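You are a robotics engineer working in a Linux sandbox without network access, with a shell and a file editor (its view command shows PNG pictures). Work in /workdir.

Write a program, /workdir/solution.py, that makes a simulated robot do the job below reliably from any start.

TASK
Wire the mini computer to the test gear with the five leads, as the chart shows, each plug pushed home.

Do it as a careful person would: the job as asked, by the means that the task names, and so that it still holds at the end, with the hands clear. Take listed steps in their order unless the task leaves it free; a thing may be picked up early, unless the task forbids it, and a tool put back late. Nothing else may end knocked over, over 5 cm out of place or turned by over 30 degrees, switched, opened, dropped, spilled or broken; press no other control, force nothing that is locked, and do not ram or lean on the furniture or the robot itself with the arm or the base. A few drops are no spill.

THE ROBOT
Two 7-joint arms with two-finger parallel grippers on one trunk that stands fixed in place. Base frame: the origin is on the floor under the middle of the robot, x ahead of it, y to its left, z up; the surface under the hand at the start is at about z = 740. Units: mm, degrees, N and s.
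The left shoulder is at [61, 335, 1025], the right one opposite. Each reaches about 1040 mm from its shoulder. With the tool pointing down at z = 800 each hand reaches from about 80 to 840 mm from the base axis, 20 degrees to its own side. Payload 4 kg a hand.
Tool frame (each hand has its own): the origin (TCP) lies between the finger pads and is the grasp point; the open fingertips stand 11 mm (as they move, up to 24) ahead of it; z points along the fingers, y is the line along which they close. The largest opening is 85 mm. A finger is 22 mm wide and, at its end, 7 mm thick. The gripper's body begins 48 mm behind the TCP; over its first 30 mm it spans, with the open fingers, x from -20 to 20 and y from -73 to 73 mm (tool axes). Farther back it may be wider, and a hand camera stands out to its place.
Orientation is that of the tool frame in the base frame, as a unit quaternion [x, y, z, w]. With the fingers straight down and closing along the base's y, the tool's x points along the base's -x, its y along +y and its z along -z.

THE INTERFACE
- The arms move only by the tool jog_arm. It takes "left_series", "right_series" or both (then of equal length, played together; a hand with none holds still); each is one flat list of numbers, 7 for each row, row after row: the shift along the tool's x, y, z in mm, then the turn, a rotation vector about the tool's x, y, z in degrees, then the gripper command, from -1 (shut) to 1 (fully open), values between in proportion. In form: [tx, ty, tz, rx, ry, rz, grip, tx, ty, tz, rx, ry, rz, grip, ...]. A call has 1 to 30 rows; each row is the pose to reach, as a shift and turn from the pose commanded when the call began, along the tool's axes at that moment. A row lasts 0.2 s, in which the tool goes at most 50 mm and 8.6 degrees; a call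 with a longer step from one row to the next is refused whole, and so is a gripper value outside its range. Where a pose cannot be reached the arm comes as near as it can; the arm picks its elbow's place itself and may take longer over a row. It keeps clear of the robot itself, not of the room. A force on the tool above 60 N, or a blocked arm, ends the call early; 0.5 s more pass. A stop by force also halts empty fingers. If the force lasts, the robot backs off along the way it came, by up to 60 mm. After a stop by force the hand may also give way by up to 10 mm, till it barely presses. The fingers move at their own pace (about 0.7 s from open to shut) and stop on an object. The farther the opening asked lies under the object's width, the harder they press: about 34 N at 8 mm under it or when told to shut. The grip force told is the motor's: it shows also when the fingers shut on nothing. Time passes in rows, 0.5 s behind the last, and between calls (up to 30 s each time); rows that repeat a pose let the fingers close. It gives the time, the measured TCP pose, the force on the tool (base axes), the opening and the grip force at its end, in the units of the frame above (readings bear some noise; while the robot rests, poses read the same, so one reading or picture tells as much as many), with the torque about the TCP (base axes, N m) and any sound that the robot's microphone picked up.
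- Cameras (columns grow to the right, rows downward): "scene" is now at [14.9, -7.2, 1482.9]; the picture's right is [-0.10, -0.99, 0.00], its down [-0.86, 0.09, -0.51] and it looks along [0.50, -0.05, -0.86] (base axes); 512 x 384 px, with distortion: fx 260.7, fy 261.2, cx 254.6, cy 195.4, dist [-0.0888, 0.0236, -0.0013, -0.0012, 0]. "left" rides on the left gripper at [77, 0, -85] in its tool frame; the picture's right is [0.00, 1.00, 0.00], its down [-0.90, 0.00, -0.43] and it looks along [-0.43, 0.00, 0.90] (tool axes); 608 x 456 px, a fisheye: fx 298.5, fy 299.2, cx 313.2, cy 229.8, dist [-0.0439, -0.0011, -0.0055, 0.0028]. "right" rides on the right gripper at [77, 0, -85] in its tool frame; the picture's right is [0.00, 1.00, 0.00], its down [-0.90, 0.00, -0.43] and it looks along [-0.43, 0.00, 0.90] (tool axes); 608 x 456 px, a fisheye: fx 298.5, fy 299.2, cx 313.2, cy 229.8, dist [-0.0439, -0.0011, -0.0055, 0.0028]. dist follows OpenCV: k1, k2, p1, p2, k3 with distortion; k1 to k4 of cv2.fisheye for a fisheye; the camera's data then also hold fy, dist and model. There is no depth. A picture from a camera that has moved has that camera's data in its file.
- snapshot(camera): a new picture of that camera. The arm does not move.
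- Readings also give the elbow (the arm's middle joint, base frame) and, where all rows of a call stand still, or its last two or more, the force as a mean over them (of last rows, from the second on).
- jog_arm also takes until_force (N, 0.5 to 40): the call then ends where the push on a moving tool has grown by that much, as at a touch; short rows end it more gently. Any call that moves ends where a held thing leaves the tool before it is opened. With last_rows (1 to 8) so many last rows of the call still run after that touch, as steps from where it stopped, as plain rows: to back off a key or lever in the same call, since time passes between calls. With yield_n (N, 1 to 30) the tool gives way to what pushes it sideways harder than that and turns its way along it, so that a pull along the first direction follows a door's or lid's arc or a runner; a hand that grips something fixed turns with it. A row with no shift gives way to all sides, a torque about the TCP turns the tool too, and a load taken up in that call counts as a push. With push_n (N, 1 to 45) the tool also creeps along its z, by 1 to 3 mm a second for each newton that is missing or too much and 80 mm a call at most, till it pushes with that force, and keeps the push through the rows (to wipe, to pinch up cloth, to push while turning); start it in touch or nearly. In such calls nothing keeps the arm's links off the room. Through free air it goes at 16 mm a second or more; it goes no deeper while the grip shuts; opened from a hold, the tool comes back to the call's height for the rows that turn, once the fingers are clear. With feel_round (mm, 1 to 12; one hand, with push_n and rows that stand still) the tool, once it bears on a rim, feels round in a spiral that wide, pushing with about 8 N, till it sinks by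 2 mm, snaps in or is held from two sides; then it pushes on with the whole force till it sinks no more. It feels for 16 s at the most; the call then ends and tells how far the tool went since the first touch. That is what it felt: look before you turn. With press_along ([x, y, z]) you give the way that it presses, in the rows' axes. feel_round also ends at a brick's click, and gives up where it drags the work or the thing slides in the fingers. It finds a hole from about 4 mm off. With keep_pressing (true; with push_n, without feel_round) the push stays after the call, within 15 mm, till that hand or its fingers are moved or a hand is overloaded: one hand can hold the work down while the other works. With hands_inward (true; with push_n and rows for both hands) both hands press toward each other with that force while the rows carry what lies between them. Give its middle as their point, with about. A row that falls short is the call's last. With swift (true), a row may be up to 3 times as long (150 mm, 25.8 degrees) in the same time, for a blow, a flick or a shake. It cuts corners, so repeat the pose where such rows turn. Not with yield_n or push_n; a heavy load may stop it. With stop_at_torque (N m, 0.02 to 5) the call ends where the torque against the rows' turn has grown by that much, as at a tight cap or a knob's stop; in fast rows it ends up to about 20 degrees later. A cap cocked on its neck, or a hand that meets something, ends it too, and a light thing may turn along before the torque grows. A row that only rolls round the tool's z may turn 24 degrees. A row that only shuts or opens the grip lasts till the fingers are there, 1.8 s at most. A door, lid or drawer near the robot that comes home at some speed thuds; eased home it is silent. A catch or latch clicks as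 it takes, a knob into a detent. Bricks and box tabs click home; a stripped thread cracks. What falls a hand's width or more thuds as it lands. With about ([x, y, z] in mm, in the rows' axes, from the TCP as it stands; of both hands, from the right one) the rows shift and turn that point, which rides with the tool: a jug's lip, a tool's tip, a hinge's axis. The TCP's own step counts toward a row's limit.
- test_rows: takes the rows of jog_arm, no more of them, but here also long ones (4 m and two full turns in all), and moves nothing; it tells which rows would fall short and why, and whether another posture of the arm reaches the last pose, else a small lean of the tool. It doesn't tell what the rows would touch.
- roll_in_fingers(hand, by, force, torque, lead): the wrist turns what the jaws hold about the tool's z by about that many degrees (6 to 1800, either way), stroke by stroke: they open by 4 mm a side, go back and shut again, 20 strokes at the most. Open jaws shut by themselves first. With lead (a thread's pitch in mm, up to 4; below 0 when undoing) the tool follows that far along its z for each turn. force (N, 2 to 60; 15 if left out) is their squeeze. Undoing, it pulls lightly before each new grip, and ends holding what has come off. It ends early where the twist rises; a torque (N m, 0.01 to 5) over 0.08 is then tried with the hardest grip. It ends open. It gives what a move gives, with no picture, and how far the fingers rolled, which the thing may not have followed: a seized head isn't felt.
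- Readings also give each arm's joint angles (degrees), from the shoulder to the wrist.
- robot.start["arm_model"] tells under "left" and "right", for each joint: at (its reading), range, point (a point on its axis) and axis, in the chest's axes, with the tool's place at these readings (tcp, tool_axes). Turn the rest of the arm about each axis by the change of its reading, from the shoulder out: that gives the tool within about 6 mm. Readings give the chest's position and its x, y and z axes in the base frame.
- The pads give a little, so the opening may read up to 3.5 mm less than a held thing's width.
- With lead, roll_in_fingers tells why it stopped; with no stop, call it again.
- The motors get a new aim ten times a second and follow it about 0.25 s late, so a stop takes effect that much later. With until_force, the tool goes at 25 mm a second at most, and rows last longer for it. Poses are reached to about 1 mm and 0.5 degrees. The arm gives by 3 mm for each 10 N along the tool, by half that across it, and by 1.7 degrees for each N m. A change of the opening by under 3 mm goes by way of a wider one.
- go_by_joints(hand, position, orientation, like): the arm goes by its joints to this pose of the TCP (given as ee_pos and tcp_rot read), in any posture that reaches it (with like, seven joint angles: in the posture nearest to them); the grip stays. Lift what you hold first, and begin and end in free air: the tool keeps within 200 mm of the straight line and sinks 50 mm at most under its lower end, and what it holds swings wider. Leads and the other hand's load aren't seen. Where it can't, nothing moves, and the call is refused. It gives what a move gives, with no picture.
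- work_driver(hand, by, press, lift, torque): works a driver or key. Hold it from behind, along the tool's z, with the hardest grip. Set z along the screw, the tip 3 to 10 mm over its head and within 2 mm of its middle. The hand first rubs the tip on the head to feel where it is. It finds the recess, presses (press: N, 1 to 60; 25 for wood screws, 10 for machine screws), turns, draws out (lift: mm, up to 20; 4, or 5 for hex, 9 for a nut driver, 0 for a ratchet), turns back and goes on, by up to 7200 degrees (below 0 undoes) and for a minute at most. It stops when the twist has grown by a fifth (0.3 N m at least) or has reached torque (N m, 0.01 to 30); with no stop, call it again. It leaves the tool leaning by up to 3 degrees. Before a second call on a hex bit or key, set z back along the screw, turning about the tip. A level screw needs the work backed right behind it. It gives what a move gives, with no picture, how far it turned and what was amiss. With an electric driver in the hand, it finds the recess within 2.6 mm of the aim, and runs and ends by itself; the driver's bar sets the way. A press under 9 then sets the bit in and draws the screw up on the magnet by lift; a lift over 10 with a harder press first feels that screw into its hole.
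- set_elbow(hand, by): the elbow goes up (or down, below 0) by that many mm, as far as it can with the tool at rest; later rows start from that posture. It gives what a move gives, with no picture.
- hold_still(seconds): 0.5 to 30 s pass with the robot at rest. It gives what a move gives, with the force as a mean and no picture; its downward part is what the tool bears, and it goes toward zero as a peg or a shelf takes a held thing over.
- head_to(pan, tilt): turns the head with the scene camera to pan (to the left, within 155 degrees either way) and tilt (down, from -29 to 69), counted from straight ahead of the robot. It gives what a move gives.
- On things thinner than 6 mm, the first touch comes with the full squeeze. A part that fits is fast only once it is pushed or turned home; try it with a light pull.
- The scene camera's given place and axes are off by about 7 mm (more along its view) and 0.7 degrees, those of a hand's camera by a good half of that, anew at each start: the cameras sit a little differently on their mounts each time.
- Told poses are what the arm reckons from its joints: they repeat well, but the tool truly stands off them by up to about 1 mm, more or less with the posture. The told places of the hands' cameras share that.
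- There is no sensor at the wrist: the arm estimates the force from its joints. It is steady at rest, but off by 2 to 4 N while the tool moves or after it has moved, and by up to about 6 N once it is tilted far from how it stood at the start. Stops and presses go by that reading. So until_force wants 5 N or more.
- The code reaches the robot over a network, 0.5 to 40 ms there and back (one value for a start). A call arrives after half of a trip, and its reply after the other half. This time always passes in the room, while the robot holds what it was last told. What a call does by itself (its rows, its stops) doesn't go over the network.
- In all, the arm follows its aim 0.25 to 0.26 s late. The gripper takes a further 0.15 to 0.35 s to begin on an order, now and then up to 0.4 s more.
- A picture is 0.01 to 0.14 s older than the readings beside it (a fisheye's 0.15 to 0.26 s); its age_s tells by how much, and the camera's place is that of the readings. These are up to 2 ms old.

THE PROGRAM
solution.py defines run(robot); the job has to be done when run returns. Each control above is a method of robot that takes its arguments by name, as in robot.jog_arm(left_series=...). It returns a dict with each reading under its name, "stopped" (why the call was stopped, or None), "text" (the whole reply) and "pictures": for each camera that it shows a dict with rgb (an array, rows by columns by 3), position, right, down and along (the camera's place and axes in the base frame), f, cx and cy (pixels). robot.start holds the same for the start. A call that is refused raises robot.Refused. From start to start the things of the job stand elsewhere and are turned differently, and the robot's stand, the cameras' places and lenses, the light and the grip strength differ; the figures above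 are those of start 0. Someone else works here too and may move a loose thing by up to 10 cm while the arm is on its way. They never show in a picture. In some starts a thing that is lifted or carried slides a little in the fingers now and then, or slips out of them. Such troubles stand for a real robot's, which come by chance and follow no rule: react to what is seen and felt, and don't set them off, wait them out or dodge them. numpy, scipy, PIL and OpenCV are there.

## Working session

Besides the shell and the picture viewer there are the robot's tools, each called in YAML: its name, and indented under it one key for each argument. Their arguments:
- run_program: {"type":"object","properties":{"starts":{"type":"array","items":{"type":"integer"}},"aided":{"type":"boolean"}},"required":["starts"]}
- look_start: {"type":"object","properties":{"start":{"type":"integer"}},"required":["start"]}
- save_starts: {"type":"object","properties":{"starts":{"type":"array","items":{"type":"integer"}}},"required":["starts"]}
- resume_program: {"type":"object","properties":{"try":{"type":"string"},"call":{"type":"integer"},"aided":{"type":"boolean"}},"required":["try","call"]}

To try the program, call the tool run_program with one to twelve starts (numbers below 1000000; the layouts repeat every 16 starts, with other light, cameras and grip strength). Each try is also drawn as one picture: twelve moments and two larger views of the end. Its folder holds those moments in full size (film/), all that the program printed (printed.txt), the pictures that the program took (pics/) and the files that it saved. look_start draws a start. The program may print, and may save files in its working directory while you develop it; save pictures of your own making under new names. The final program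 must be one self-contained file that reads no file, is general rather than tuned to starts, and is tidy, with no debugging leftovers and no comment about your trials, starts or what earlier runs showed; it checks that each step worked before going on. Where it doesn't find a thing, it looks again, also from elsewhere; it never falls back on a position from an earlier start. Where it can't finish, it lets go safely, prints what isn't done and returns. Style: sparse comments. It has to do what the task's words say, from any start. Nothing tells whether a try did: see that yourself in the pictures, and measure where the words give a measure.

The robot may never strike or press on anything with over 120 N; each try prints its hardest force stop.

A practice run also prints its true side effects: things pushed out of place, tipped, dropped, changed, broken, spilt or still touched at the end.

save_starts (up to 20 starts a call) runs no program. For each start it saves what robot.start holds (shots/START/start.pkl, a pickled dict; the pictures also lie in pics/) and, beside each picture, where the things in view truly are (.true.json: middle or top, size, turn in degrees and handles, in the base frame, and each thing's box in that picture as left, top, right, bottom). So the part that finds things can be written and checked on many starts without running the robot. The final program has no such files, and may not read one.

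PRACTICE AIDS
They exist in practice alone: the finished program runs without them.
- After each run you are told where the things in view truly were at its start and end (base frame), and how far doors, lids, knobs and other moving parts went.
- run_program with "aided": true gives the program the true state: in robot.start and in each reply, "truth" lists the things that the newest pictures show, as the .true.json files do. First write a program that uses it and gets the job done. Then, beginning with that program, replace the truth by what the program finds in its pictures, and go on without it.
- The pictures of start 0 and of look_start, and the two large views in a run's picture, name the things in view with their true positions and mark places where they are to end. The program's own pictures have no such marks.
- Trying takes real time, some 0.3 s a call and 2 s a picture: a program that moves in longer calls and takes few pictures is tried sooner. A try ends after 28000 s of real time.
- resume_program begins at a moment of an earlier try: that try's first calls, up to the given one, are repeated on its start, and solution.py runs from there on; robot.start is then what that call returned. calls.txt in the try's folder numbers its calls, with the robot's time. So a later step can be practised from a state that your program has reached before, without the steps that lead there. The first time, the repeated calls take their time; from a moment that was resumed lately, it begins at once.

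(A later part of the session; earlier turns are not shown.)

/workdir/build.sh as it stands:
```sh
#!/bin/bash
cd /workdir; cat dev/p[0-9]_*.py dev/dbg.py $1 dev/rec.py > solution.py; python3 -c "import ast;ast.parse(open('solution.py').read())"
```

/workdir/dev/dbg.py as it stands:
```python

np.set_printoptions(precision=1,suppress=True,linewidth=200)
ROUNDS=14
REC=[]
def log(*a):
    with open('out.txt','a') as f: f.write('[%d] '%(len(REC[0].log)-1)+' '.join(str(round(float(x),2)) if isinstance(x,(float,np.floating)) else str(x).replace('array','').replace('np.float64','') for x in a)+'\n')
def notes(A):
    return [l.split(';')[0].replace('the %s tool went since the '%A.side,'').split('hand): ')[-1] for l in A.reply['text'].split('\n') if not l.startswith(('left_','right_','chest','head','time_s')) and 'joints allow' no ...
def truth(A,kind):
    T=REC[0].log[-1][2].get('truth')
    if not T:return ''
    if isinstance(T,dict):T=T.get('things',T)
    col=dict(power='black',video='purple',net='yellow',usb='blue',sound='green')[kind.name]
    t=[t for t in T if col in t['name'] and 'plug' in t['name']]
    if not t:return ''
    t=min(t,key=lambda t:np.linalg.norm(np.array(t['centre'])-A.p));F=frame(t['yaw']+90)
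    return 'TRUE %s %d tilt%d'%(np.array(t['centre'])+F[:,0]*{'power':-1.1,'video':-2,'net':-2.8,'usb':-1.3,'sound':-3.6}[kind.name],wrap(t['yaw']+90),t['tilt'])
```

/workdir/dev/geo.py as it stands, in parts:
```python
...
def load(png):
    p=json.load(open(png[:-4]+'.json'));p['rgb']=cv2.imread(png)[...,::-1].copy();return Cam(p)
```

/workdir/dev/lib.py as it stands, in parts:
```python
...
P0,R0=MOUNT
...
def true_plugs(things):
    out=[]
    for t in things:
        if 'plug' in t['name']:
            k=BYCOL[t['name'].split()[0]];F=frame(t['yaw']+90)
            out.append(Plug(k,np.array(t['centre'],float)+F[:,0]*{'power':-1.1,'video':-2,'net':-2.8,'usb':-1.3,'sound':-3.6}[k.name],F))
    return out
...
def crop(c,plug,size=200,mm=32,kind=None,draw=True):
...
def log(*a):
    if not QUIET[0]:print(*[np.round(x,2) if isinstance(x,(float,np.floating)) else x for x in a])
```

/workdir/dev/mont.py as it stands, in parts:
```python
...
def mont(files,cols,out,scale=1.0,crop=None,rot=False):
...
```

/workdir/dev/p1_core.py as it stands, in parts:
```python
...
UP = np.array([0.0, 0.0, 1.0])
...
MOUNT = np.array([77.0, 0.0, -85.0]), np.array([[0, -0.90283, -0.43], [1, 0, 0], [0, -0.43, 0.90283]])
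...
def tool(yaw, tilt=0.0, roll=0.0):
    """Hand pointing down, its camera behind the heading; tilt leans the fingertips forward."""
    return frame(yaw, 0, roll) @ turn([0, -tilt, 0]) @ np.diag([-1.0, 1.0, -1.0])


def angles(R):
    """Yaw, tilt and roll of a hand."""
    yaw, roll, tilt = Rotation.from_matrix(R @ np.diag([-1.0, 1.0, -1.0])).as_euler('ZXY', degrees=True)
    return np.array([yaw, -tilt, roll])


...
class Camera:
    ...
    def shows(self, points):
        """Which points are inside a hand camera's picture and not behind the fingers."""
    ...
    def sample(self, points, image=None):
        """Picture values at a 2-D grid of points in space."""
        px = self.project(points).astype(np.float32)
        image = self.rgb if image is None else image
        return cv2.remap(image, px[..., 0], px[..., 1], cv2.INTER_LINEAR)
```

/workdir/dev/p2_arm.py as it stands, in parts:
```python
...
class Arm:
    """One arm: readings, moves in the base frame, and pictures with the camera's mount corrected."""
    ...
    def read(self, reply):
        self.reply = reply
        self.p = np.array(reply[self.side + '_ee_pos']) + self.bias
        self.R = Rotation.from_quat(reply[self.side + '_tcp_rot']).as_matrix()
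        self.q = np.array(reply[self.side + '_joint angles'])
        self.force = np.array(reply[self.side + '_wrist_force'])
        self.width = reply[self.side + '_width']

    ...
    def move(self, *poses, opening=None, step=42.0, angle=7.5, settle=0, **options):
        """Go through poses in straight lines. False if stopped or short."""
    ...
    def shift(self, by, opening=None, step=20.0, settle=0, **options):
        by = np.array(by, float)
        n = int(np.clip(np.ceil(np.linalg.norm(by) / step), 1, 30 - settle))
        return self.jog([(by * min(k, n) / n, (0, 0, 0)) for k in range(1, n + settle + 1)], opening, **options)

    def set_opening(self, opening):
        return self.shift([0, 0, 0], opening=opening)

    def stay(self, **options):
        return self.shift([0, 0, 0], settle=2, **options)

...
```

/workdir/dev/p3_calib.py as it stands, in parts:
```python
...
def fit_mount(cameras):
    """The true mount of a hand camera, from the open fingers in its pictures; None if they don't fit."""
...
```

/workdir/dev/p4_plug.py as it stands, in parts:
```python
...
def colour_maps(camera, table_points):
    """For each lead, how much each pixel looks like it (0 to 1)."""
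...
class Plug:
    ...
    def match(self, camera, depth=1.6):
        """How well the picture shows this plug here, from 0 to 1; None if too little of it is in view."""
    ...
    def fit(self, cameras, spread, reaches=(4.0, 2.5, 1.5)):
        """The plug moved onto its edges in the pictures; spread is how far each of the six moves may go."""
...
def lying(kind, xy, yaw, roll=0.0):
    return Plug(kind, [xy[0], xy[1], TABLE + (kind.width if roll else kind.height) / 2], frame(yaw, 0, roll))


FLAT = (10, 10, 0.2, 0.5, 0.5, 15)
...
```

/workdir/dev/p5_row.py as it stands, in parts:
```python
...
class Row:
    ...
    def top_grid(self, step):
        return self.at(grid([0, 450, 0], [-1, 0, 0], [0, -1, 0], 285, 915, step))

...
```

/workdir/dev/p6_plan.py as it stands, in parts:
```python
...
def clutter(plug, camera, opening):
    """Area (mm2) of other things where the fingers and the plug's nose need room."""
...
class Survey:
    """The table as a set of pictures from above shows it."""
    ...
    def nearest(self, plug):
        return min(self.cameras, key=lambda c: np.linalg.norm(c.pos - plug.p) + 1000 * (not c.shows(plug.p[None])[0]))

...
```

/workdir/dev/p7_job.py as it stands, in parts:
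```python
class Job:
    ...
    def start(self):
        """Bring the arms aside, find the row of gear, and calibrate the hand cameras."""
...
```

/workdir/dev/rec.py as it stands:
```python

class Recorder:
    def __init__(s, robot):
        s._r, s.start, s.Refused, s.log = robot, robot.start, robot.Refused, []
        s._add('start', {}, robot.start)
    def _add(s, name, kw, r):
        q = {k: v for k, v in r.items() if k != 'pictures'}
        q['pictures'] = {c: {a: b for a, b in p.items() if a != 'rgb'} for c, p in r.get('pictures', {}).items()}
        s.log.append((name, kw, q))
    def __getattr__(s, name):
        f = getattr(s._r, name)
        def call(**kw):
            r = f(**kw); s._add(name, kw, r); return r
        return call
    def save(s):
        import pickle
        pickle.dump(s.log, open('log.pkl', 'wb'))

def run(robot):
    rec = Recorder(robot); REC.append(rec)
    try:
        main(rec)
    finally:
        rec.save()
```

```bash
cd /workdir && cut -c1-260 runs/011_start0/out.txt
```

```text
[4] posture left [ -86.1   52.1 -129.9  113.4   56.9   85.6  133.8] 1
[7] refused right 0 [ -37.4    2.9  -26.    90.2    1.    87.2 -168.6] it found no way there; nothing moved
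[11] posture right [ -54.5   49.  -120.9   97.  -127.9 -103.   -59.8] 1
[12] blue [[398, 140, 46, 45, 2028]]
[16] mount left [ 75.7   0.2 -81.9] 2
[20] mount right [ 76.1  -1.4 -84.3] 2
[23] computer 0.97 [483.5 -19.5 778. ]
[23] computer POWER 0.98 [ 0.  -0.4 -0.8] 25.2 True
[23] computer VIDEO 0.98 [ 0.   0.  -0.8] 32.0 True
[23] computer NET 0.99 [ 0.   0.  -0.8] 19.6 True
[23] computer USB 0.98 [ 0.   0.4 -0.8] 21.2 True
[23] computer SOUND 0.98 [ 0.   0.8 -0.8] 28.4 True
[26] test screen VIDEO 0.92 [ 0.  -2.  -3.6] 32.4 True
[28] bench supply MINI 0.97 [ 0.  -2.4 -3.2] 22.4 True
[28] bench supply MINI 0.98 [ 0.  -2.  -2.8] 32.8 True
[30] network switch TEST 0.68 [ 0.  -0.8 -1.6] 25.2 True
[30] network switch TEST 0.7 [ 0.  -0.4 -1.6] 32.0 True
[32] backup drive USB 0.97 [ 0.  -1.2 -0.4] 21.2 True
[34] test speaker INPUT 0.77 [ 0.  -0.8 -0.4] 29.6 True
[34] sockets [[482.4, 55.6], [482.4, 18.2], [482.4, -19.5], [482.4, -56.9], [482.4, -94.3], [479.4, 291.7], [478.8, 173.5], [481.4, -169.6], [483.0, -295.7], [483.0, -392.3]]
[42] survey t 82.0 [('power', [423.0, 301.0], 90, 0.91), ('power', [379.0, 301.0], 91, 0.87), ('video', [298.0, 174.0], 64, 0.78), ('video', [259.0, 194.0], 64, 0.71), ('net', [459.0, 67.0], 52, 0.6), ('net', [421.0, 93.0], 52, 0.57), ('usb', [252.0, -68.0], 8
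[42]  clutter sound [ 465. -222.] 0.0 [4.5, 3.0] 0
[42]  clutter sound [ 425. -205.] 0.0 [4.5, 3.0] 0
[42] PLUG computer SOUND right (10, 0) 4.5 [ 425. -205.  745.] 66
[44]  close [(([ 425.1, -205.2,  745. ]), 66.7, 1.0, 0.0)] TRUE [ 423.6 -205.3  745. ] 67 tilt90
[46]  lower [-0.2  0.  -0.7] [1.8 1.  0.4]
[48]  shut [-0.1  0.1  0.2] 10.1 [-0.3  0.2  0.1] [-4.2 -0.  22.3] [-0.   9.8  0. ]
[49]  held [-1.4 -0.1 -0.4] [0.  0.5 0.1] 0.94 exp [ 424.9 -204.8  745.9] TRUE [ 423.5 -205.3  745. ] 66 tilt90
[50]  carried True [  -7.6   73.5  -86.5  114.2  -93.8  -83.  -106.3] [-2.  -0.5 -0.8] []
[51]  held [-0.3  0.2 -0.8] [0.  2.8 0.5] 0.97 exp [438.9 -94.2 777.3] TRUE [437.4 -94.  777. ] 0 tilt91
[53]  feel [15.5 -1.4 -0.1] [ 0.3 -1.  -0. ] [-3.6 -0.6  1. ] ['first touch: [6.1, -0.3, -0.2]', 'heard: snap', 'it sank and bears again, or is held from two sides']
[56]  IN []
[64] survey t 117.4 [('power', [379.0, 301.0], 90, 0.94), ('power', [423.0, 301.0], 90, 0.92), ('video', [298.0, 175.0], 64, 0.75), ('video', [259.0, 195.0], 65, 0.69), ('net', [457.0, 65.0], 52, 0.59), ('net', [421.0, 93.0], 51, 0.59), ('usb', [295.0, -72.0],
[64]  clutter sound [ 456. -212.] 0.0 [4.5, 3.0] 0
[64] PLUG test speaker INPUT right (10, 0) 4.5 [ 456. -212.  745.] -2
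[66]  close [(([ 456.6, -211.5,  745. ]), -1.1, 1.0, 0.0)] TRUE [ 455.4 -210.9  745. ] -1 tilt90
[68]  lower [0.3 0.4 0.1] [-0.1  0.3  0.4]
[70]  shut [0.3 0.4 0.1] 10.1 [-1.6 -0.9  0.3] [-3.6 -0.  23. ] [-0. 10.  0.]
[71]  held [ 0.1  0.2 -0.3] [-0.  -1.   0.6] 0.95 exp [ 456.6 -211.5  744.9] TRUE [ 455.4 -210.9  745. ] -1 tilt90
[72]  carried True [-58.3  77.4 -93.7 127.2 -92.7 -81.8 -69.9] [-0.9 -1.1  1.4] []
[73]  held [ 0.8  0.1 -0.7] [0.  2.6 0.4] 0.9 exp [ 440.  -392.1  776.9] TRUE [ 438.4 -392.   777. ] 0 tilt90
[76]  feel [14.8  0.3 -0.5] [-0.2 -1.1  0.2] [-2.6 -0.5  1.4] ['first touch: [6.3, 0.2, -0.3]', 'heard: snap', 'it sank and bears again, or is held from two sides']
[79]  IN []
[88] survey t 144.6 [('power', [380.0, 301.0], 91, 0.91), ('power', [423.0, 302.0], 90, 0.88), ('video', [299.0, 175.0], 64, 0.75), ('video', [259.0, 195.0], 65, 0.67), ('net', [458.0, 65.0], 50, 0.56), ('net', [421.0, 93.0], 53, 0.54), ('usb', [296.0, -71.0],
[88]  clutter usb [296. -71.] 0.0 [4.5, 3.0] 0
[88]  clutter usb [250. -67.] 0.0 [4.5, 3.0] 0
[88] PLUG backup drive USB right (10, 0) 4.5 [296. -71. 745.] 88
[90]  close [(([296.1, -70.9, 744.4]), 85.9, 0.88, 2.0)] TRUE [294.9 -71.3 744. ] 86 tilt90
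[92]  lower [ 0.3  0.2 -0.6] [ 0.6 -0.3  0. ]
[94]  shut [ 0.3  0.2 -0.6] 16.8 [-1.7  1.4  1.3] [-3.2  0.  22.8] [-0.  10.4  0. ]
[95]  held [ 0.1  0.1 -0.6] [ 0.1  3.8 -0.1] 0.88 exp [296.4 -70.8 744.8] TRUE [295.9 -71.3 745. ] 86 tilt90
[96]  carried True [-41.2  75.6 -92.4 127.5 -92.3 -82.6 -86.7] [-0.7 -1.1 -1.6] []
[97]  held [ 1.   0.1 -1.8] [0. 4. 0.] 0.87 exp [ 444.3 -294.8  778.2] TRUE [ 442.7 -295.   778. ] 1 tilt90
[99]  feel [10.6  0.3  0.4] [-0.  -0.7 -0.1] [-3.1 -0.3  0.5] ['first touch: [6.7, 0.3, 0.2]', 'heard: snap', 'it sank and bears again, or is held from two sides']
[102]  IN []
[110] survey t 182.4 [('power', [380.0, 301.0], 91, 0.95), ('power', [423.0, 301.0], 90, 0.94), ('video', [298.0, 174.0], 64, 0.76), ('video', [259.0, 195.0], 65, 0.72), ('net', [421.0, 93.0], 52, 0.59), ('net', [458.0, 65.0], 52, 0.57), ('usb', [251.0, -68.0]
[110]  clutter usb [251. -68.] 0.0 [4.5, 3.0] 0
[110] PLUG computer USB right (10, 0) 4.5 [251. -68. 745.] 86
[112]  close [(([251.5, -67.4, 744.4]), 83.0, 0.88, 0.0)] TRUE [250.9 -68.3 744. ] 84 tilt90
[114]  lower [-0.   0.3 -0.1] [-0.7  1.1 -0.5]
[116]  shut [ 0.1  0.3 -0.1] 16.8 [-2.3  1.5  0.6] [-3.1 -0.  23.2] [-0.  10.1  0. ]
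[117]  held [ 0.1  0.  -0.3] [ 0.2  3.  -0.2] 0.9 exp [251.6 -67.1 744.9] TRUE [250.8 -68.3 745. ] 83 tilt90
[118]  carried True [  -2.4   73.7  -85.5  108.9  -94.3  -83.4 -105.9] [-1.2  0.9  1. ] []
[119]  held [ 1.1  0.1 -1.4] [ 0.1  3.2 -0.1] 0.86 exp [443.1 -57.5 777. ] TRUE [440.7 -57.  777. ] 0 tilt90
[121]  feel [11.1 -1.1  0.3] [ 0.1 -0.8 -0.1] [-0.5  0.3  0.2] ['first touch: [6.8, -0.4, 0.2]', 'heard: snap', 'it sank and bears again, or is held from two sides']
[124]  IN []
[132] survey t 215.9 [('power', [379.0, 301.0], 91, 0.92), ('power', [423.0, 301.0], 90, 0.91), ('video', [298.0, 175.0], 64, 0.76), ('video', [259.0, 195.0], 65, 0.68), ('net', [458.0, 65.0], 52, 0.57), ('net', [421.0, 93.0], 52, 0.55)]
[132]  clutter video [298. 175.] 0.0 [4.5, 3.0] 0
[132]  clutter video [259. 195.] 0.0 [4.5, 3.0] 0
[132] PLUG computer VIDEO left (10, 0) 4.5 [298. 175. 745.] 64
[134]  close [(([298.3, 174.3, 745.4]), 63.2, 0.84, 0.0)] TRUE [299.1 175.2 745. ] 63 tilt90
[136]  lower [0.5 0.6 0.4] [-1.6  0.5 -0.4]
[138]  shut [0.5 0.6 0.4] 20.6 [1.1 0.7 1.2] [-1.   0.  22.2] [-0.  10.4  0. ]
[139]  held [ 2.8  0.1 -2.2] [0.2 4.5 0.1] 0.97 exp [298.6 174.4 745.3] TRUE [299.1 175.2 746. ] 63 tilt90
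[140]  carried True [ 23.5  42.5 -31.1 104.7  48.   39.3  94.9] [0.  1.1 1.2] []
[141]  held [ 3.   0.1 -2.4] [0.2 5.  0. ] 0.9 exp [442.6  18.6 778.7] TRUE [443.  20. 779.] 1 tilt91
[143]  feel [ 7.6 -1.2  0.1] [-0.3 -0.9  0. ] [-1.8 -0.3 -0.9] ['first touch: [6.5, -0.1, 0.1]', 'heard: snap', 'it sank and bears again, or is held from two sides']
[146]  IN []
[154] survey t 241.3 [('power', [423.0, 302.0], 90, 0.94), ('power', [379.0, 301.0], 91, 0.93), ('video', [261.0, 195.0], 75, 0.68), ('net', [421.0, 93.0], 52, 0.59), ('net', [456.0, 66.0], 51, 0.56)]
[154]  clutter video [261. 195.] 0.0 [4.5, 3.0] 0
[154] PLUG test screen VIDEO left (15, 0) 4.5 [261. 195. 746.] 75
[156]  close [(([261.1, 196.3, 745.4]), 75.2, 0.83, 0.0)] TRUE [261.5 195.1 745. ] 75 tilt90
[158]  lower [ 0.4 -0.4 -0.1] [0.7 0.  0.5]
[160]  shut [ 0.4 -0.5  0. ] 21.3 [0.1 1.6 1.4] [-2.3  0.  22.9] [-0.  14.9  0. ]
[161]  held [ 1.2  0.1 -1.8] [-0.1  3.5  0.3] 0.95 exp [261.5 196.  745.5] TRUE [261.5 195.1 746. ] 76 tilt90
[162]  carried True [ 14.9  31.5 -17.7 127.2  62.1  18.6  92.2] [-0.7  0.3  1. ] []
[163]  held [ 0.9  0.1 -1.5] [-0.2  3.3  0.5] 0.93 exp [438.1 172.7 778.4] TRUE [437. 174. 779.] 0 tilt90
[166]  feel [13.  -0.2  0.5] [-0.  -0.9  0.7] [ 0.8 -0.2  0.1] ['first touch: [6.6, -0.4, 0.3]', 'heard: snap', 'it sank and bears again, or is held from two sides']
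[169]  IN []
[177] survey t 278.5 [('power', [379.0, 301.0], 91, 0.95), ('power', [423.0, 301.0], 90, 0.95), ('net', [421.0, 93.0], 52, 0.6), ('net', [459.0, 66.0], 52, 0.58)]
[177]  clutter power [379. 301.] 0.0 [4.5, 3.0] 0
[177]  clutter power [423. 301.] 0.0 [4.5, 3.0] 0
[177] PLUG bench supply MINI left (10, 0) 4.5 [379. 301. 745.] 91
[179]  close [(([380.3, 300.3, 745.5]), 90.3, 0.88, 0.0)] TRUE [381.  301.9 745. ] 91 tilt90
[181]  lower [ 0.6 -0.7 -0.3] [-1.5 -0.7  0. ]
[183]  shut [ 0.6 -0.7 -0.4] 10.8 [-0.7  0.7 -0.1] [-3.6  0.  22.1] [-0.  10.2  0. ]
[184]  held [-1.5  0.3  0.1] [ 0.  -0.6  1.1] 0.47 exp [381.  300.4 745.6] TRUE [382.  301.9 746. ] 91 tilt90
[185]  carried True [-18.   33.2 -32.9 128.6  59.4  22.  115.4] [0.5 1.7 0.5] []
[186]  held [ 0.1  0.  -0.1] [ 0.   1.9 -0.1] 0.52 exp [439.5 292.1 778.1] TRUE [440.9 293.  778. ] 1 tilt90
[188]  feel [10.9  0.2  0.8] [ 0.1 -1.  -0. ] [-1.9  2.6 -0.4] ['first touch: [6.9, 0.1, 0.2]', 'heard: snap', 'it sank and bears again, or is held from two sides']
[191]  IN []
[199] survey t 310.1 [('power', [445.0, 307.0], 46, 0.69), ('net', [421.0, 93.0], 51, 0.58), ('net', [457.0, 66.0], 48, 0.53)]
[199]  clutter power [445. 307.] 46.0 [] 0
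[199]  spots 24 192
[199] PULL power left 33.26 [402.5 267.  742. ] 34.42 to [313.5 280.5 742. ] length 33.0 plug [368.3 276.  745.5] -4.66
[201]  cable 0.94 [-0.  0.  0.]
[203]  lower [ 0.5 -0.2 -0.6] [-1.5 -0.3  1.8]
[205]  pinched 3.1 [-0.8  0.8  1. ]
[206]  drawn 3.1 [0.2 0.6 0.8] []
[217] survey t 332.5 [('power', [440.0, 252.0], -7, 0.7), ('net', [460.0, 67.0], 52, 0.6), ('net', [421.0, 93.0], 53, 0.54)]
[217]  clutter power [440. 252.] 0.0 [4.5, 3.0] 0
[217] PLUG computer POWER left (19, 7) 4.5 [440. 252. 745.] -7
[219]  close [(([439.7, 252.9, 745.5]), -6.4, 0.91, 0.0)] TRUE [467.9 293.  778. ] 0 tilt89
[222]  lower [-0.2  0.3  0.2] [ 0.6 -0.3  0.2]
[224]  shut [-0.2  0.3  0.3] 10.8 [-0.3  0.7  1. ] [-3.1 -0.  25.6] [-0.  18.7  0. ]
[225]  held [-1.   0.3  0.1] [ 0.   0.6 -0.6] 0.36 exp [439.4 252.8 745.3] TRUE [440.9 254.1 746. ] -6 tilt90
[226]  carried True [ 25.7  37.9 -26.7 116.8  67.   31.9  75.1] [-0.3  2.5  1.6] []
[227]  held [ 0.7 -0.4 -0.1] [0.1 3.9 0.2] 0.45 exp [443.3  56.  778.1] TRUE [445.9  57.  778. ] 0 tilt90
[229]  feel [ 6.9 -0.9 -0.8] [-0.2 -0.9  0.1] [-1.3  0.5  1. ] ['first touch: [6.5, -0.3, -1.0]', 'heard: snap', 'it sank and bears again, or is held from two sides']
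[232]  IN []
[240] survey t 362.6 [('net', [420.0, 93.0], 51, 0.55), ('net', [455.0, 64.0], 50, 0.45)]
[240]  clutter net [420.  93.] 0.0 [4.5, 3.0] 0
[240]  clutter net [455.  64.] 76.0 [] 0
[240] PLUG computer NET left (10, -7) 4.5 [420.  93. 746.] 51
[242]  close [(([421.6,  92.1, 746.5]), 51.0, 0.74, 51.0)] TRUE [423.3  93.8 746. ] 52 tilt90
[250] survey t 374.2 [('net', [421.0, 93.0], 52, 0.57), ('net', [458.0, 65.0], 46, 0.4)]
[250]  clutter net [421.  93.] 0.0 [4.5, 3.0] 1
[250]  clutter net [458.  65.] 71.0 [] 0
[250] PLUG computer NET left (10, -7) 4.5 [421.  93. 746.] 52
[255]  close [(([421.8,  92. , 746.5]), 50.5, 0.77, 52.0)] TRUE [423.3  93.8 746. ] 52 tilt90
[263] survey t 392.8 [('net', [421.0, 94.0], 50, 0.6), ('net', [457.0, 66.0], 51, 0.41)]
[263]  clutter net [421.  94.] 0.0 [4.5, 3.0] 2
[263]  clutter net [457.  66.] 77.0 [] 0
[263]  spots 20 312
[263] PULL net right 32.02 [405.5 -24.  742. ] 78.87 to [253.5 -39.5 742. ] length 78.0 plug [350.1 -13.5 746.5] 15.09
[265]  cable 0.76 [ 1.  -0.2 -0. ]
[267]  lower [-0.1 -0.2  0.2] [ 0.2 -0.7  0.9]
[269]  pinched 2.1 [-1.3  0.3  0.6]
[270]  drawn 2.1 [-1.7 -1.5 -0.5] []
[281] survey t 421.9 [('net', [322.0, 35.0], 44, 0.45), ('net', [332.0, 61.0], 46, 0.28)]
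[281]  clutter net [322.  35.] 185.0 [] 0
[281]  clutter net [332.  61.] 139.0 [] 0
[281]  spots 14 224
[281] PULL net right 38.72 [258.5 -10.5 742. ] 47.88 to [353.5 -79.5 742. ] length 54.0 plug [310.1 -17.1 746.5] 124.84
[283]  cable 0.85 [ 2.2 -2.  -0. ]
[285]  lower [ 0.  -0.1  0.7] [-0.2 -0.7  2.1]
[287]  pinched 2.8 [-3.1 -1.2  0.7]
[288]  drawn 2.8 [-2.2  0.8  0. ] []
[299] survey t 446.2 [('net', [394.0, 16.0], 56, 0.44), ('net', [384.0, 31.0], 47, 0.43)]
[299]  clutter net [394.  16.] 194.0 [] 0
[299]  clutter net [384.  31.] 249.0 [] 0
[299]  spots 27 416
[299] PULL net right 46.22 [344.  -16.5 742. ] 57.98 to [ 313.5 -119.5  742. ] length 39.0 plug [332.4 -61.5 746.5] 71.91
[301]  cable 0.84 [ 0.8 -0.5 -0. ]
[303]  lower [-0.3  0.1  0.3] [-1.1 -1.  -0.2]
[305]  pinched 2.4 [-2.2  0.8  1.4]
[306]  drawn 2.4 [-2.5 -1.3  0.8] []
[317] survey t 469.9 [('net', [351.0, -63.0], 40, 0.42), ('net', [365.0, -72.0], 38, 0.41)]
```

View /workdir/runs/011_start0/film.png

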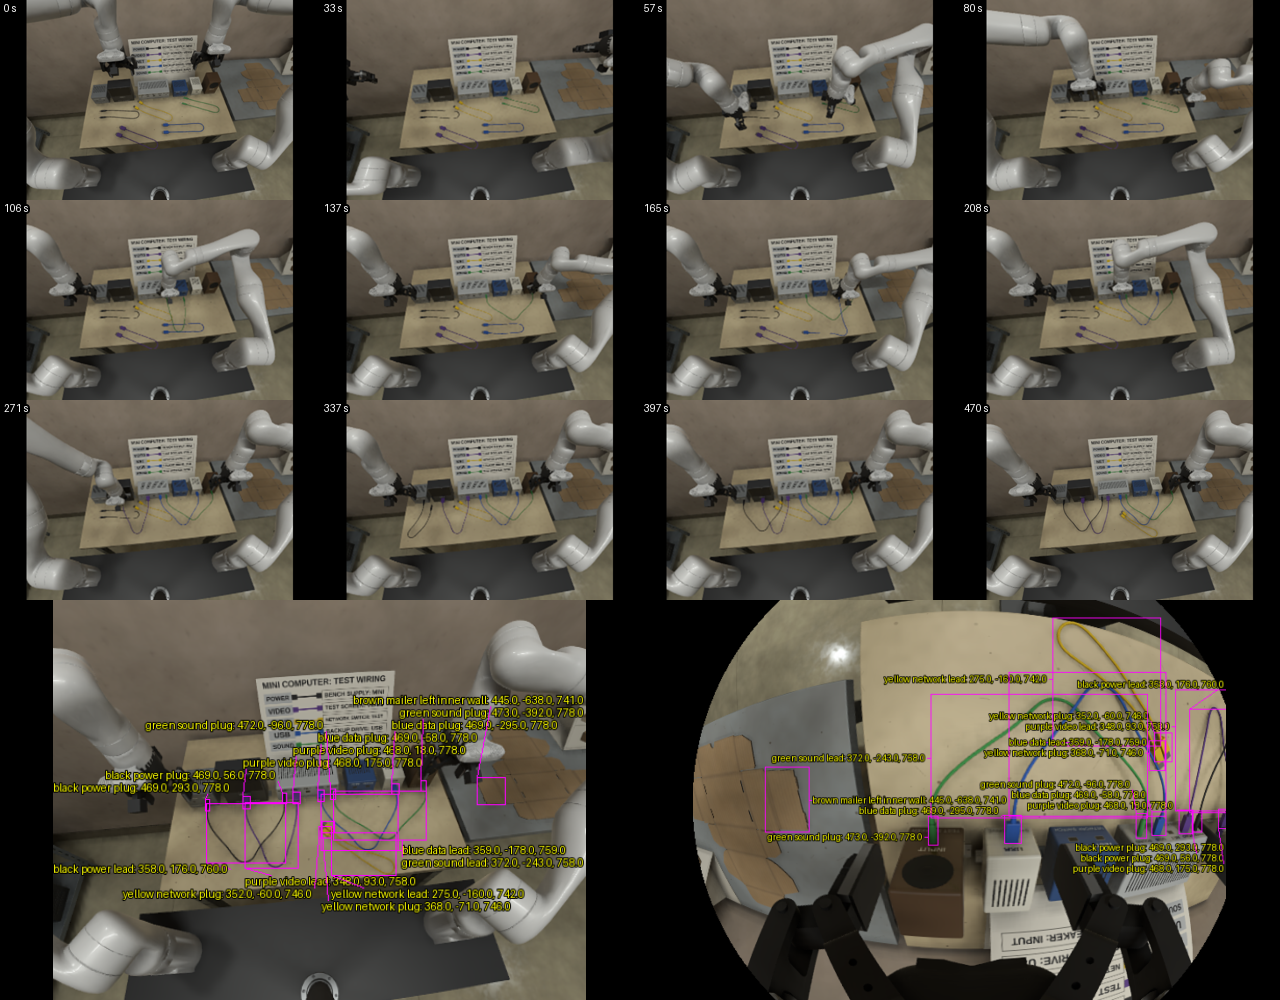

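```bash
cd /workdir && ls runs/011_start0/pics | wc -l; ls runs/011_start0/pics | tail -130 | head -60 | tr '\n' ' '; sed -n 240,246p runs/011_start0/calls.txt | cut -c1-200; ls runs/011_start0; cat dev/mont.py
```

```text
208
136_right.json 136_right.png 141_right.json 141_right.png 144_right.json 144_right.png 152_right.json 152_right.png 154_right.json 154_right.png 156_left.json 156_left.png 158_left.json 158_left.png 161_left.json 161_left.png 166_left.json 166_left.png 168_left.json 168_left.png 176_left.json 176_left.png 178_left.json 178_left.png 180_right.json 180_right.png 182_right.json 182_right.png 185_left.json 185_left.png 190_left.json 190_left.png 192_left.json 192_left.png 201_left.json 201_left.png 203_left.json 203_left.png 205_right.json 205_right.png 207_right.json 207_right.png 210_left.json 210_left.png 215_left.json 215_left.png 217_left.json 217_left.png 225_left.json 225_left.png 227_left.json 227_left.png 229_right.json 229_right.png 231_right.json 231_right.png 233_left.json 233_left.png 244_left.json 244_left.png 240 366.7 s snapshot
241 369.7 s jog_arm
242 369.7 s snapshot
243 372.0 s jog_arm
244 372.0 s snapshot
245 374.2 s jog_arm
246 374.3 s snapshot
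calls.txt
film
film.png
log.pkl
out.txt
pics
printed.txt
solution.py
import sys,cv2,numpy as np
def mont(files,cols,out,scale=1.0,crop=None,rot=False):
    ims=[]
    for f in files:
        im=cv2.imread(f) if isinstance(f,str) else f
        if crop: im=im[crop[1]:crop[3],crop[0]:crop[2]]
        if rot: im=im[::-1,::-1].copy()
        if scale!=1: im=cv2.resize(im,None,fx=scale,fy=scale,interpolation=cv2.INTER_CUBIC if scale>1 else cv2.INTER_AREA)
        ims.append(im)
    h=max(i.shape[0] for i in ims);w=max(i.shape[1] for i in ims)
    rows=(len(ims)+cols-1)//cols
    M=np.zeros((rows*h,cols*w,3),np.uint8)
    for k,i in enumerate(ims):
        M[k//cols*h:k//cols*h+i.shape[0],k%cols*w:k%cols*w+i.shape[1]]=i
    cv2.imwrite(out,M)
```

```bash
cd /workdir/dev && cat >> lib.py <<'EOF'
class Run:
    def __init__(s,name):
        s.dir=glob.glob(f'/workdir/runs/{name}*')[0] if not os.path.isdir(name) else name
        s.log=pickle.load(open(s.dir+'/log.pkl','rb'))
        s.out=open(s.dir+'/out.txt').read()
        files=sorted(glob.glob(s.dir+'/pics/*.png'));files=[f for f in files if not os.path.basename(f).startswith('000')]
        files.sort(key=lambda f:int(os.path.basename(f).split('_')[0]))
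        calls=[i for i,l in enumerate(s.log) if l[0]=='snapshot']
        s.files=dict(zip(calls,files));s.mount={};s.cache={}
        import re
        m=[l for l in s.out.split('\n') if re.match(r'\[\d+\] computer \d',l)][-1]
        o=[float(v) for v in m.split('[')[-1].strip(']').split()]
        s.row=Row(o[0],o[1])
        m=[l for l in s.out.split('\n') if '] sockets ' in l]
        if m:
            for so,p in zip(s.row.sockets,eval(m[0].split('sockets ')[1])): so.p=None if p is None else np.r_[p,778.]
        for side in ('left','right'):
            cs=[i for i in calls if s.log[i][1]['camera']==side][:2]
            s.mount[side]=MOUNT
            s.mount[side]=fit_mount([s.cam(i,False) for i in cs]) or MOUNT
    def cam(s,i,maps=True):
        side=s.log[i][1]['camera'];p=dict(s.log[i][2]['pictures'][side]);p['rgb']=cv2.imread(s.files[i])[...,::-1].copy()
        c=Camera(p);c.side=side;c.call=i
        if side=='scene':return c
        st=s.log[0][2];R0=Rotation.from_quat(st[side+'_tcp_rot']).as_matrix()
        told=R0.T@(np.array(st['pictures'][side]['position'])-st[side+'_ee_pos'])
        R=c.R@MOUNT[1].T;pp=c.pos-R@np.array([76.8,0,told[2]]);c.hand=pp,R
        j=i
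        while side+'_width' not in s.log[j][2]:j-=1
        c.opening=float(np.clip(s.log[j][2][side+'_width'],0,85))
        c.pos,c.R=pp+R@s.mount[side][0],R@s.mount[side][1]
        if maps:
            c.table=s.row.table;c.maps=colour_maps(c,s.row.top_grid(7.0)[8:-4,4:-4])
        return c
    def snaps(s,upto,n=4): return [i for i in s.files if i<=upto][-n:]
    def truth(s,i):
        T=s.log[i][2].get('truth');return true_plugs(T.get('things',T) if isinstance(T,dict) else T) if T else []
EOF
cat > t30.py <<'EOF'
from lib import *
r=Run('011_start0')
c=r.cam(242)
pl=lying(NET,(421.6,92.1),51).fit([c],FLAT)
a=crop(c,pl,400,40)
pw=Plug(POWER,pl.p,pl.R);b=crop(c,pw,400,40,draw=False)
cv2.imwrite('/workdir/view/a.png',np.vstack([a,b]))
EOF
python3 t30.py
```

```text
(no output)
```

View /workdir/view/a.png

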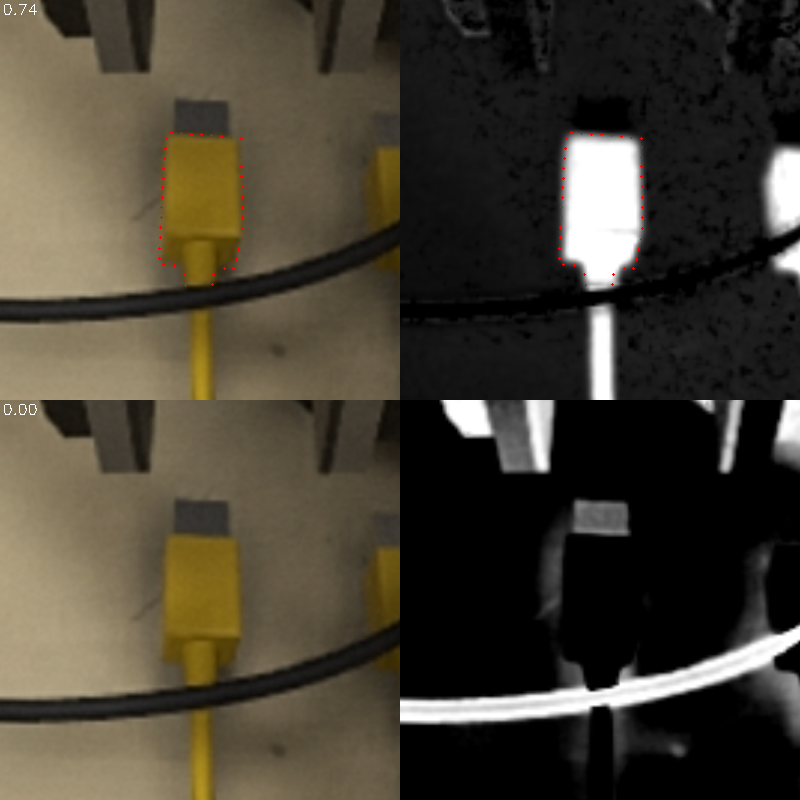

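```bash
cd /workdir/dev && cat >> lib.py <<'EOF'
def topview(r,call,n=4,step=1.5):
    cams=[r.cam(i) for i in r.snaps(call,n)];g=r.row.top_grid(step)+2*UP
    far=np.array([np.linalg.norm(g-c.pos,axis=-1)+1000*~c.shows(g) for c in cams])
    ims=np.array([c.sample(g) for c in cams]);k=far.argmin(0)
    im=np.take_along_axis(ims,k[None,...,None],0)[0][...,::-1].copy()
    cv2.putText(im,str(call),(2,14),0,.5,(0,0,255),1)
    return im
EOF
cat > t30.py <<'EOF'
from lib import *
r=Run('011_start0')
mont([topview(r,i) for i in (132,199,217,263,281,299,317)],2,'/workdir/view/a.png')
cams=[r.cam(i) for i in r.snaps(132)]
for s in r.row.sockets: s.plugged=s.kind in (USB,SOUND)
v=Survey(r.row,cams);ims=[]
for p in v.loose[NET]:
    c=v.nearest(p);print(clutter(p,c,21),clutter(p,c,24));ims+=[crop(c,p,250,40),crop(c,Plug(POWER,p.p,p.R),250,40,draw=False)]
mont(ims,2,'/workdir/view/b.png')
EOF
python3 t30.py
```

```text
0.0 0.0
44.0 57.0
```

View /workdir/view/a.png

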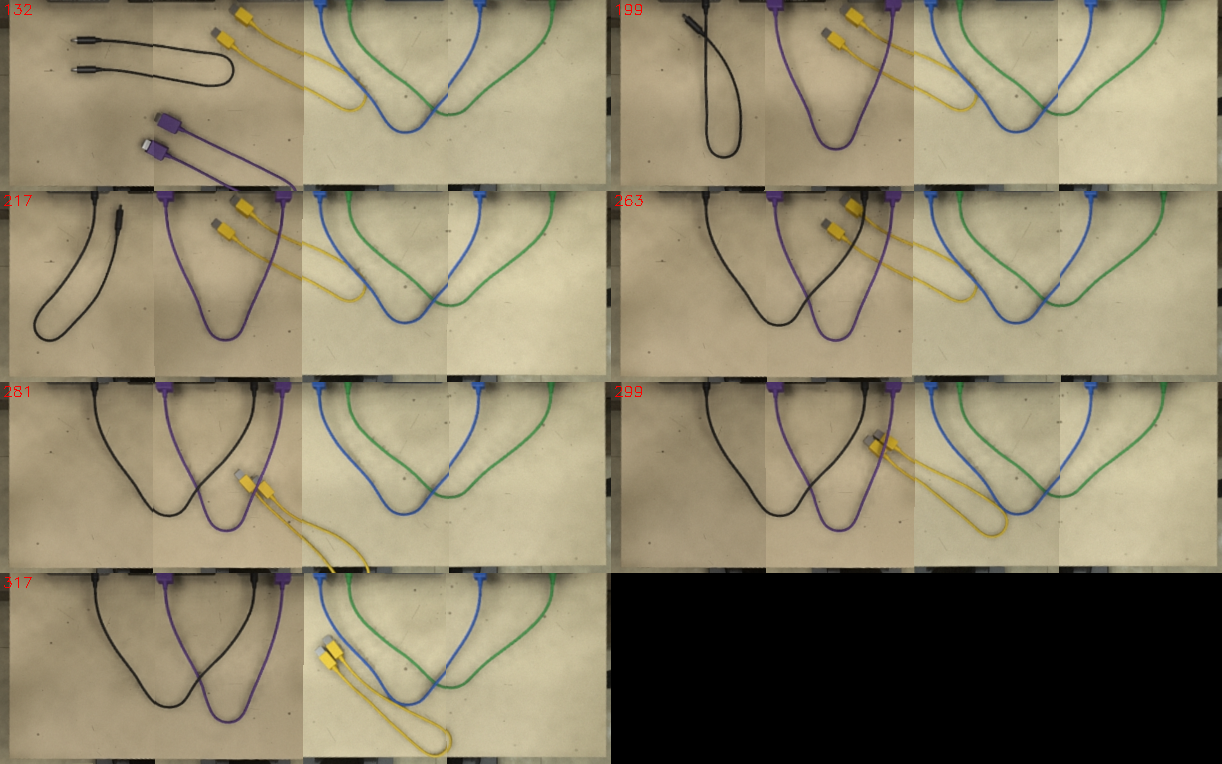

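View /workdir/view/b.png

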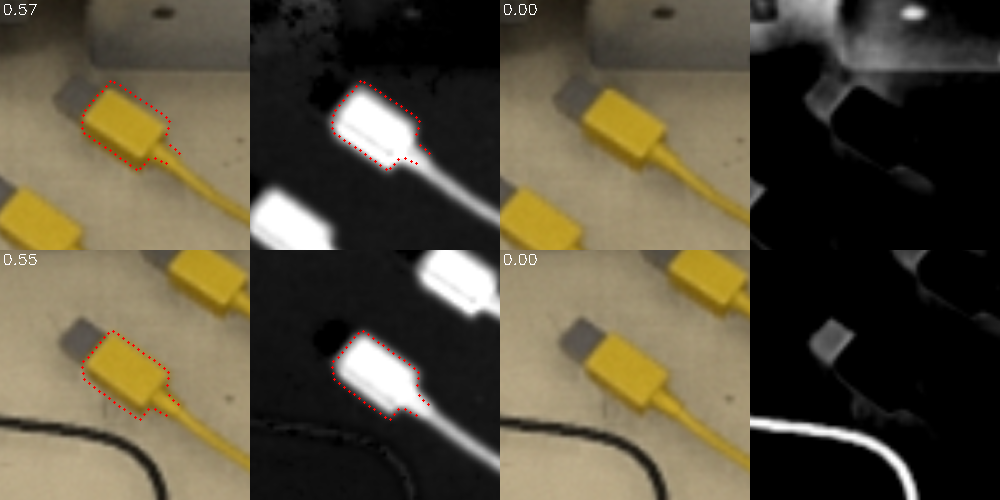

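```bash
cd /workdir/dev && python3 - <<'EOF'
from lib import *
r=Run('011_start0')
for i in (203,204,205,206,207,208,209):
    n,kw,q=r.log[i];print(i,n,q['left_ee_pos'],q['left_width'],angles(Rotation.from_quat(q['left_tcp_rot']).as_matrix()),len(kw.get('left_series',[]))//7)
print(np.array(r.log[206][1]['left_series']).reshape(-1,7))
print(r.mount['left'])
EOF
cat > e1.py <<'EOF'
def main(robot):
    A=Arm(robot,'left');A.opening=0
    def shot():
        robot.snapshot(camera='left');robot.snapshot(camera='right')
    B=Arm(robot,'right')
    B.move((np.array([300,100,900.]),tool(80,35)))
    shot()
    A.read(B.reply)
    A.shift([0,0,32],step=14);shot()
    A.shift([-45,7,0],step=14);shot()
    A.shift([-45,7,0],step=14);shot()
    A.shift([0,0,-26],step=14);shot()
    A.set_opening(20);A.stay();shot()
    A.shift([0,0,50]);shot()
EOF
cat > e0.py <<'EOF'
_I=Arm.__init__
def _init(self,robot,side):
    if side not in robot.start.get('pictures',{}):
        robot.start['pictures']=dict(robot.start.get('pictures',{}));robot.start['pictures'][side]=robot.snapshot(camera=side)['pictures'][side]
    _I(self,robot,side)
Arm.__init__=_init
EOF
cat e0.py e1.py > e.py; cd ..; ./build.sh dev/e.py
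```

```text
203 jog_arm [403.6, 267.3, 764.9] 16.1 [34.55  0.11 -0.03] 5
204 jog_arm [403.6, 267.3, 764.9] 3.1 [34.55  0.11 -0.03] 1
205 jog_arm [403.6, 267.3, 765.0] 3.1 [34.55  0.11 -0.03] 3
206 jog_arm [314.1, 281.1, 771.5] 3.1 [34.44  0.11 -0.03] 12
207 jog_arm [314.0, 281.1, 771.2] 19.9 [34.44 -0.    0.  ] 1
208 jog_arm [314.0, 281.1, 771.2] 19.9 [34.44 -0.    0.  ] 3
209 jog_arm [313.5, 281.5, 821.7] 19.9 [34.44  0.22 -0.07] 3
[[  0.09   0.15 -10.84  -0.01   0.04   0.04  -1.  ]
 [  0.18   0.3  -21.68  -0.02   0.07   0.09  -1.  ]
 [  0.27   0.45 -32.52  -0.03   0.11   0.13  -1.  ]
 [  9.65   9.25 -32.55  -0.03   0.11   0.13  -1.  ]
 [ 19.02  18.05 -32.57  -0.03   0.11   0.13  -1.  ]
 [ 28.4   26.85 -32.59  -0.03   0.11   0.13  -1.  ]
 [ 37.78  35.65 -32.62  -0.03   0.11   0.13  -1.  ]
 [ 47.16  44.45 -32.64  -0.03   0.11   0.13  -1.  ]
 [ 56.54  53.25 -32.66  -0.03   0.11   0.13  -1.  ]
 [ 65.91  62.04 -32.69  -0.03   0.11   0.13  -1.  ]
 [ 65.94  62.05 -19.69  -0.03   0.11   0.13  -1.  ]
 [ 65.96  62.06  -6.69  -0.03   0.11   0.13  -1.  ]]
(array([ 75.74,   0.2 , -81.93]), array([[ 0.01, -0.9 , -0.43],
       [ 1.  ,  0.01,  0.01],
       [-0.  , -0.43,  0.9 ]]))
```

resume_program:
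  try: "011_start0"
  call: 205

```text
start 0: the program ran to its end; ended at 340 s after 24 calls; force stops 0; side effects: none; picture: runs/012_start0/film.png
truly, at the start (base frame, mm): black power lead middle [391.0, 178.0, 742.0]; black power plug middle [381.0, 303.0, 745.0], turned 1.0 degrees; black power plug middle [425.0, 304.0, 745.0], turned 1.0 degrees; purple video lead middle [223.0, 74.0, 742.0]; purple video plug middle [261.0, 197.0, 745.0], turned -27.0 degrees; purple video plug middle [300.0, 177.0, 745.0], turned -27.0 degrees; yellow network lead middle [376.0, -27.0, 742.0]; yellow network plug middle [425.0, 96.0, 746.0], turned -38.0 degrees; yellow network plug middle [459.0, 69.0, 746.0], turned -38.0 degrees; blue data lead middle [265.0, -195.0, 742.0]; blue data plug middle [251.0, -68.0, 744.0], turned -4.0 degrees; blue data plug middle [295.0, -70.0, 744.0], turned -4.0 degrees; green sound lead middle [394.0, -329.0, 742.0]; green sound plug middle [425.0, -202.0, 745.0], turned -23.0 degrees; green sound plug middle [466.0, -220.0, 745.0], turned -23.0 degrees; wiring chart middle [690.0, -105.0, 873.0], turned -90.0 degrees
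truly, at the end (base frame, mm): black power lead middle [340.0, 268.0, 743.0]; black power plug middle [462.0, 291.0, 769.0], turned -88.0 degrees; black power plug middle [446.0, 308.0, 746.0], turned -44.0 degrees; purple video lead middle [348.0, 96.0, 759.0]; purple video plug middle [468.0, 175.0, 778.0], turned -90.0 degrees; purple video plug middle [468.0, 18.0, 778.0], turned -90.0 degrees; yellow network lead middle [376.0, -27.0, 742.0]; yellow network plug middle [425.0, 96.0, 746.0], turned -38.0 degrees; yellow network plug middle [459.0, 69.0, 746.0], turned -38.0 degrees; blue data lead middle [359.0, -177.0, 760.0]; blue data plug middle [469.0, -295.0, 778.0], turned -90.0 degrees; green sound lead middle [372.0, -244.0, 759.0]; green sound plug middle [473.0, -392.0, 778.0], turned -90.0 degrees; wiring chart middle [690.0, -105.0, 873.0], turned -90.0 degrees
truly, parts that move: brown mailer left inner wall turns from 90 (shut) to 0 (open) degrees: 0 at the start, 0 to 0 on the way, 0 at the end
```

```bash
cd /workdir/dev && python3 - <<'EOF'
from lib import *
import pickle
d='/workdir/runs/012_start0'
fs=sorted(glob.glob(d+'/pics/*.png'));print([os.path.basename(f) for f in fs])
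L=pickle.load(open(d+'/log.pkl','rb'))
for n,kw,q in L:
    if n!='snapshot':print(n,q.get('time_s'),q['left_ee_pos'],q['left_width'],q['left_wrist_force'],[l for l in q['text'].split('\n') if l.startswith('heard')],q['stopped'])
lf=[f for f in fs if 'left' in f][-7:]
mont(lf,4,'/workdir/view/a.png',0.55,rot=True)
EOF
```

```text
['238_left.png', '239_right.png', '242_left.png', '243_right.png', '245_left.png', '246_right.png', '248_left.png', '249_right.png', '251_left.png', '252_right.png', '254_left.png', '255_right.png', '258_left.png', '259_right.png', '261_left.png', '262_right.png']
start 327.2 [401.3, 267.6, 767.6] 0.0 [-0.9, 0.0, 1.4] [] None
jog_arm 331.0 [401.3, 267.5, 767.6] 0.0 [1.0, 1.0, 1.7] [] None
jog_arm 332.2 [401.0, 267.2, 799.3] 0.0 [-0.1, 1.7, 1.2] [] None
jog_arm 333.7 [356.0, 274.4, 799.2] 0.0 [-0.1, 1.3, 0.2] [] None
jog_arm 335.1 [311.2, 281.1, 799.4] 0.0 [-0.6, 1.2, 0.5] [] None
jog_arm 336.2 [310.4, 281.6, 773.0] 0.0 [-1.7, 0.8, 0.3] [] None
jog_arm 337.4 [311.1, 281.7, 773.5] 19.9 [-0.7, 0.9, 0.3] [] None
jog_arm 338.5 [311.1, 281.7, 773.5] 19.9 [-0.5, 0.9, 0.5] [] None
jog_arm 339.8 [310.9, 280.9, 823.6] 19.9 [-0.5, 1.0, 0.1] [] None
```

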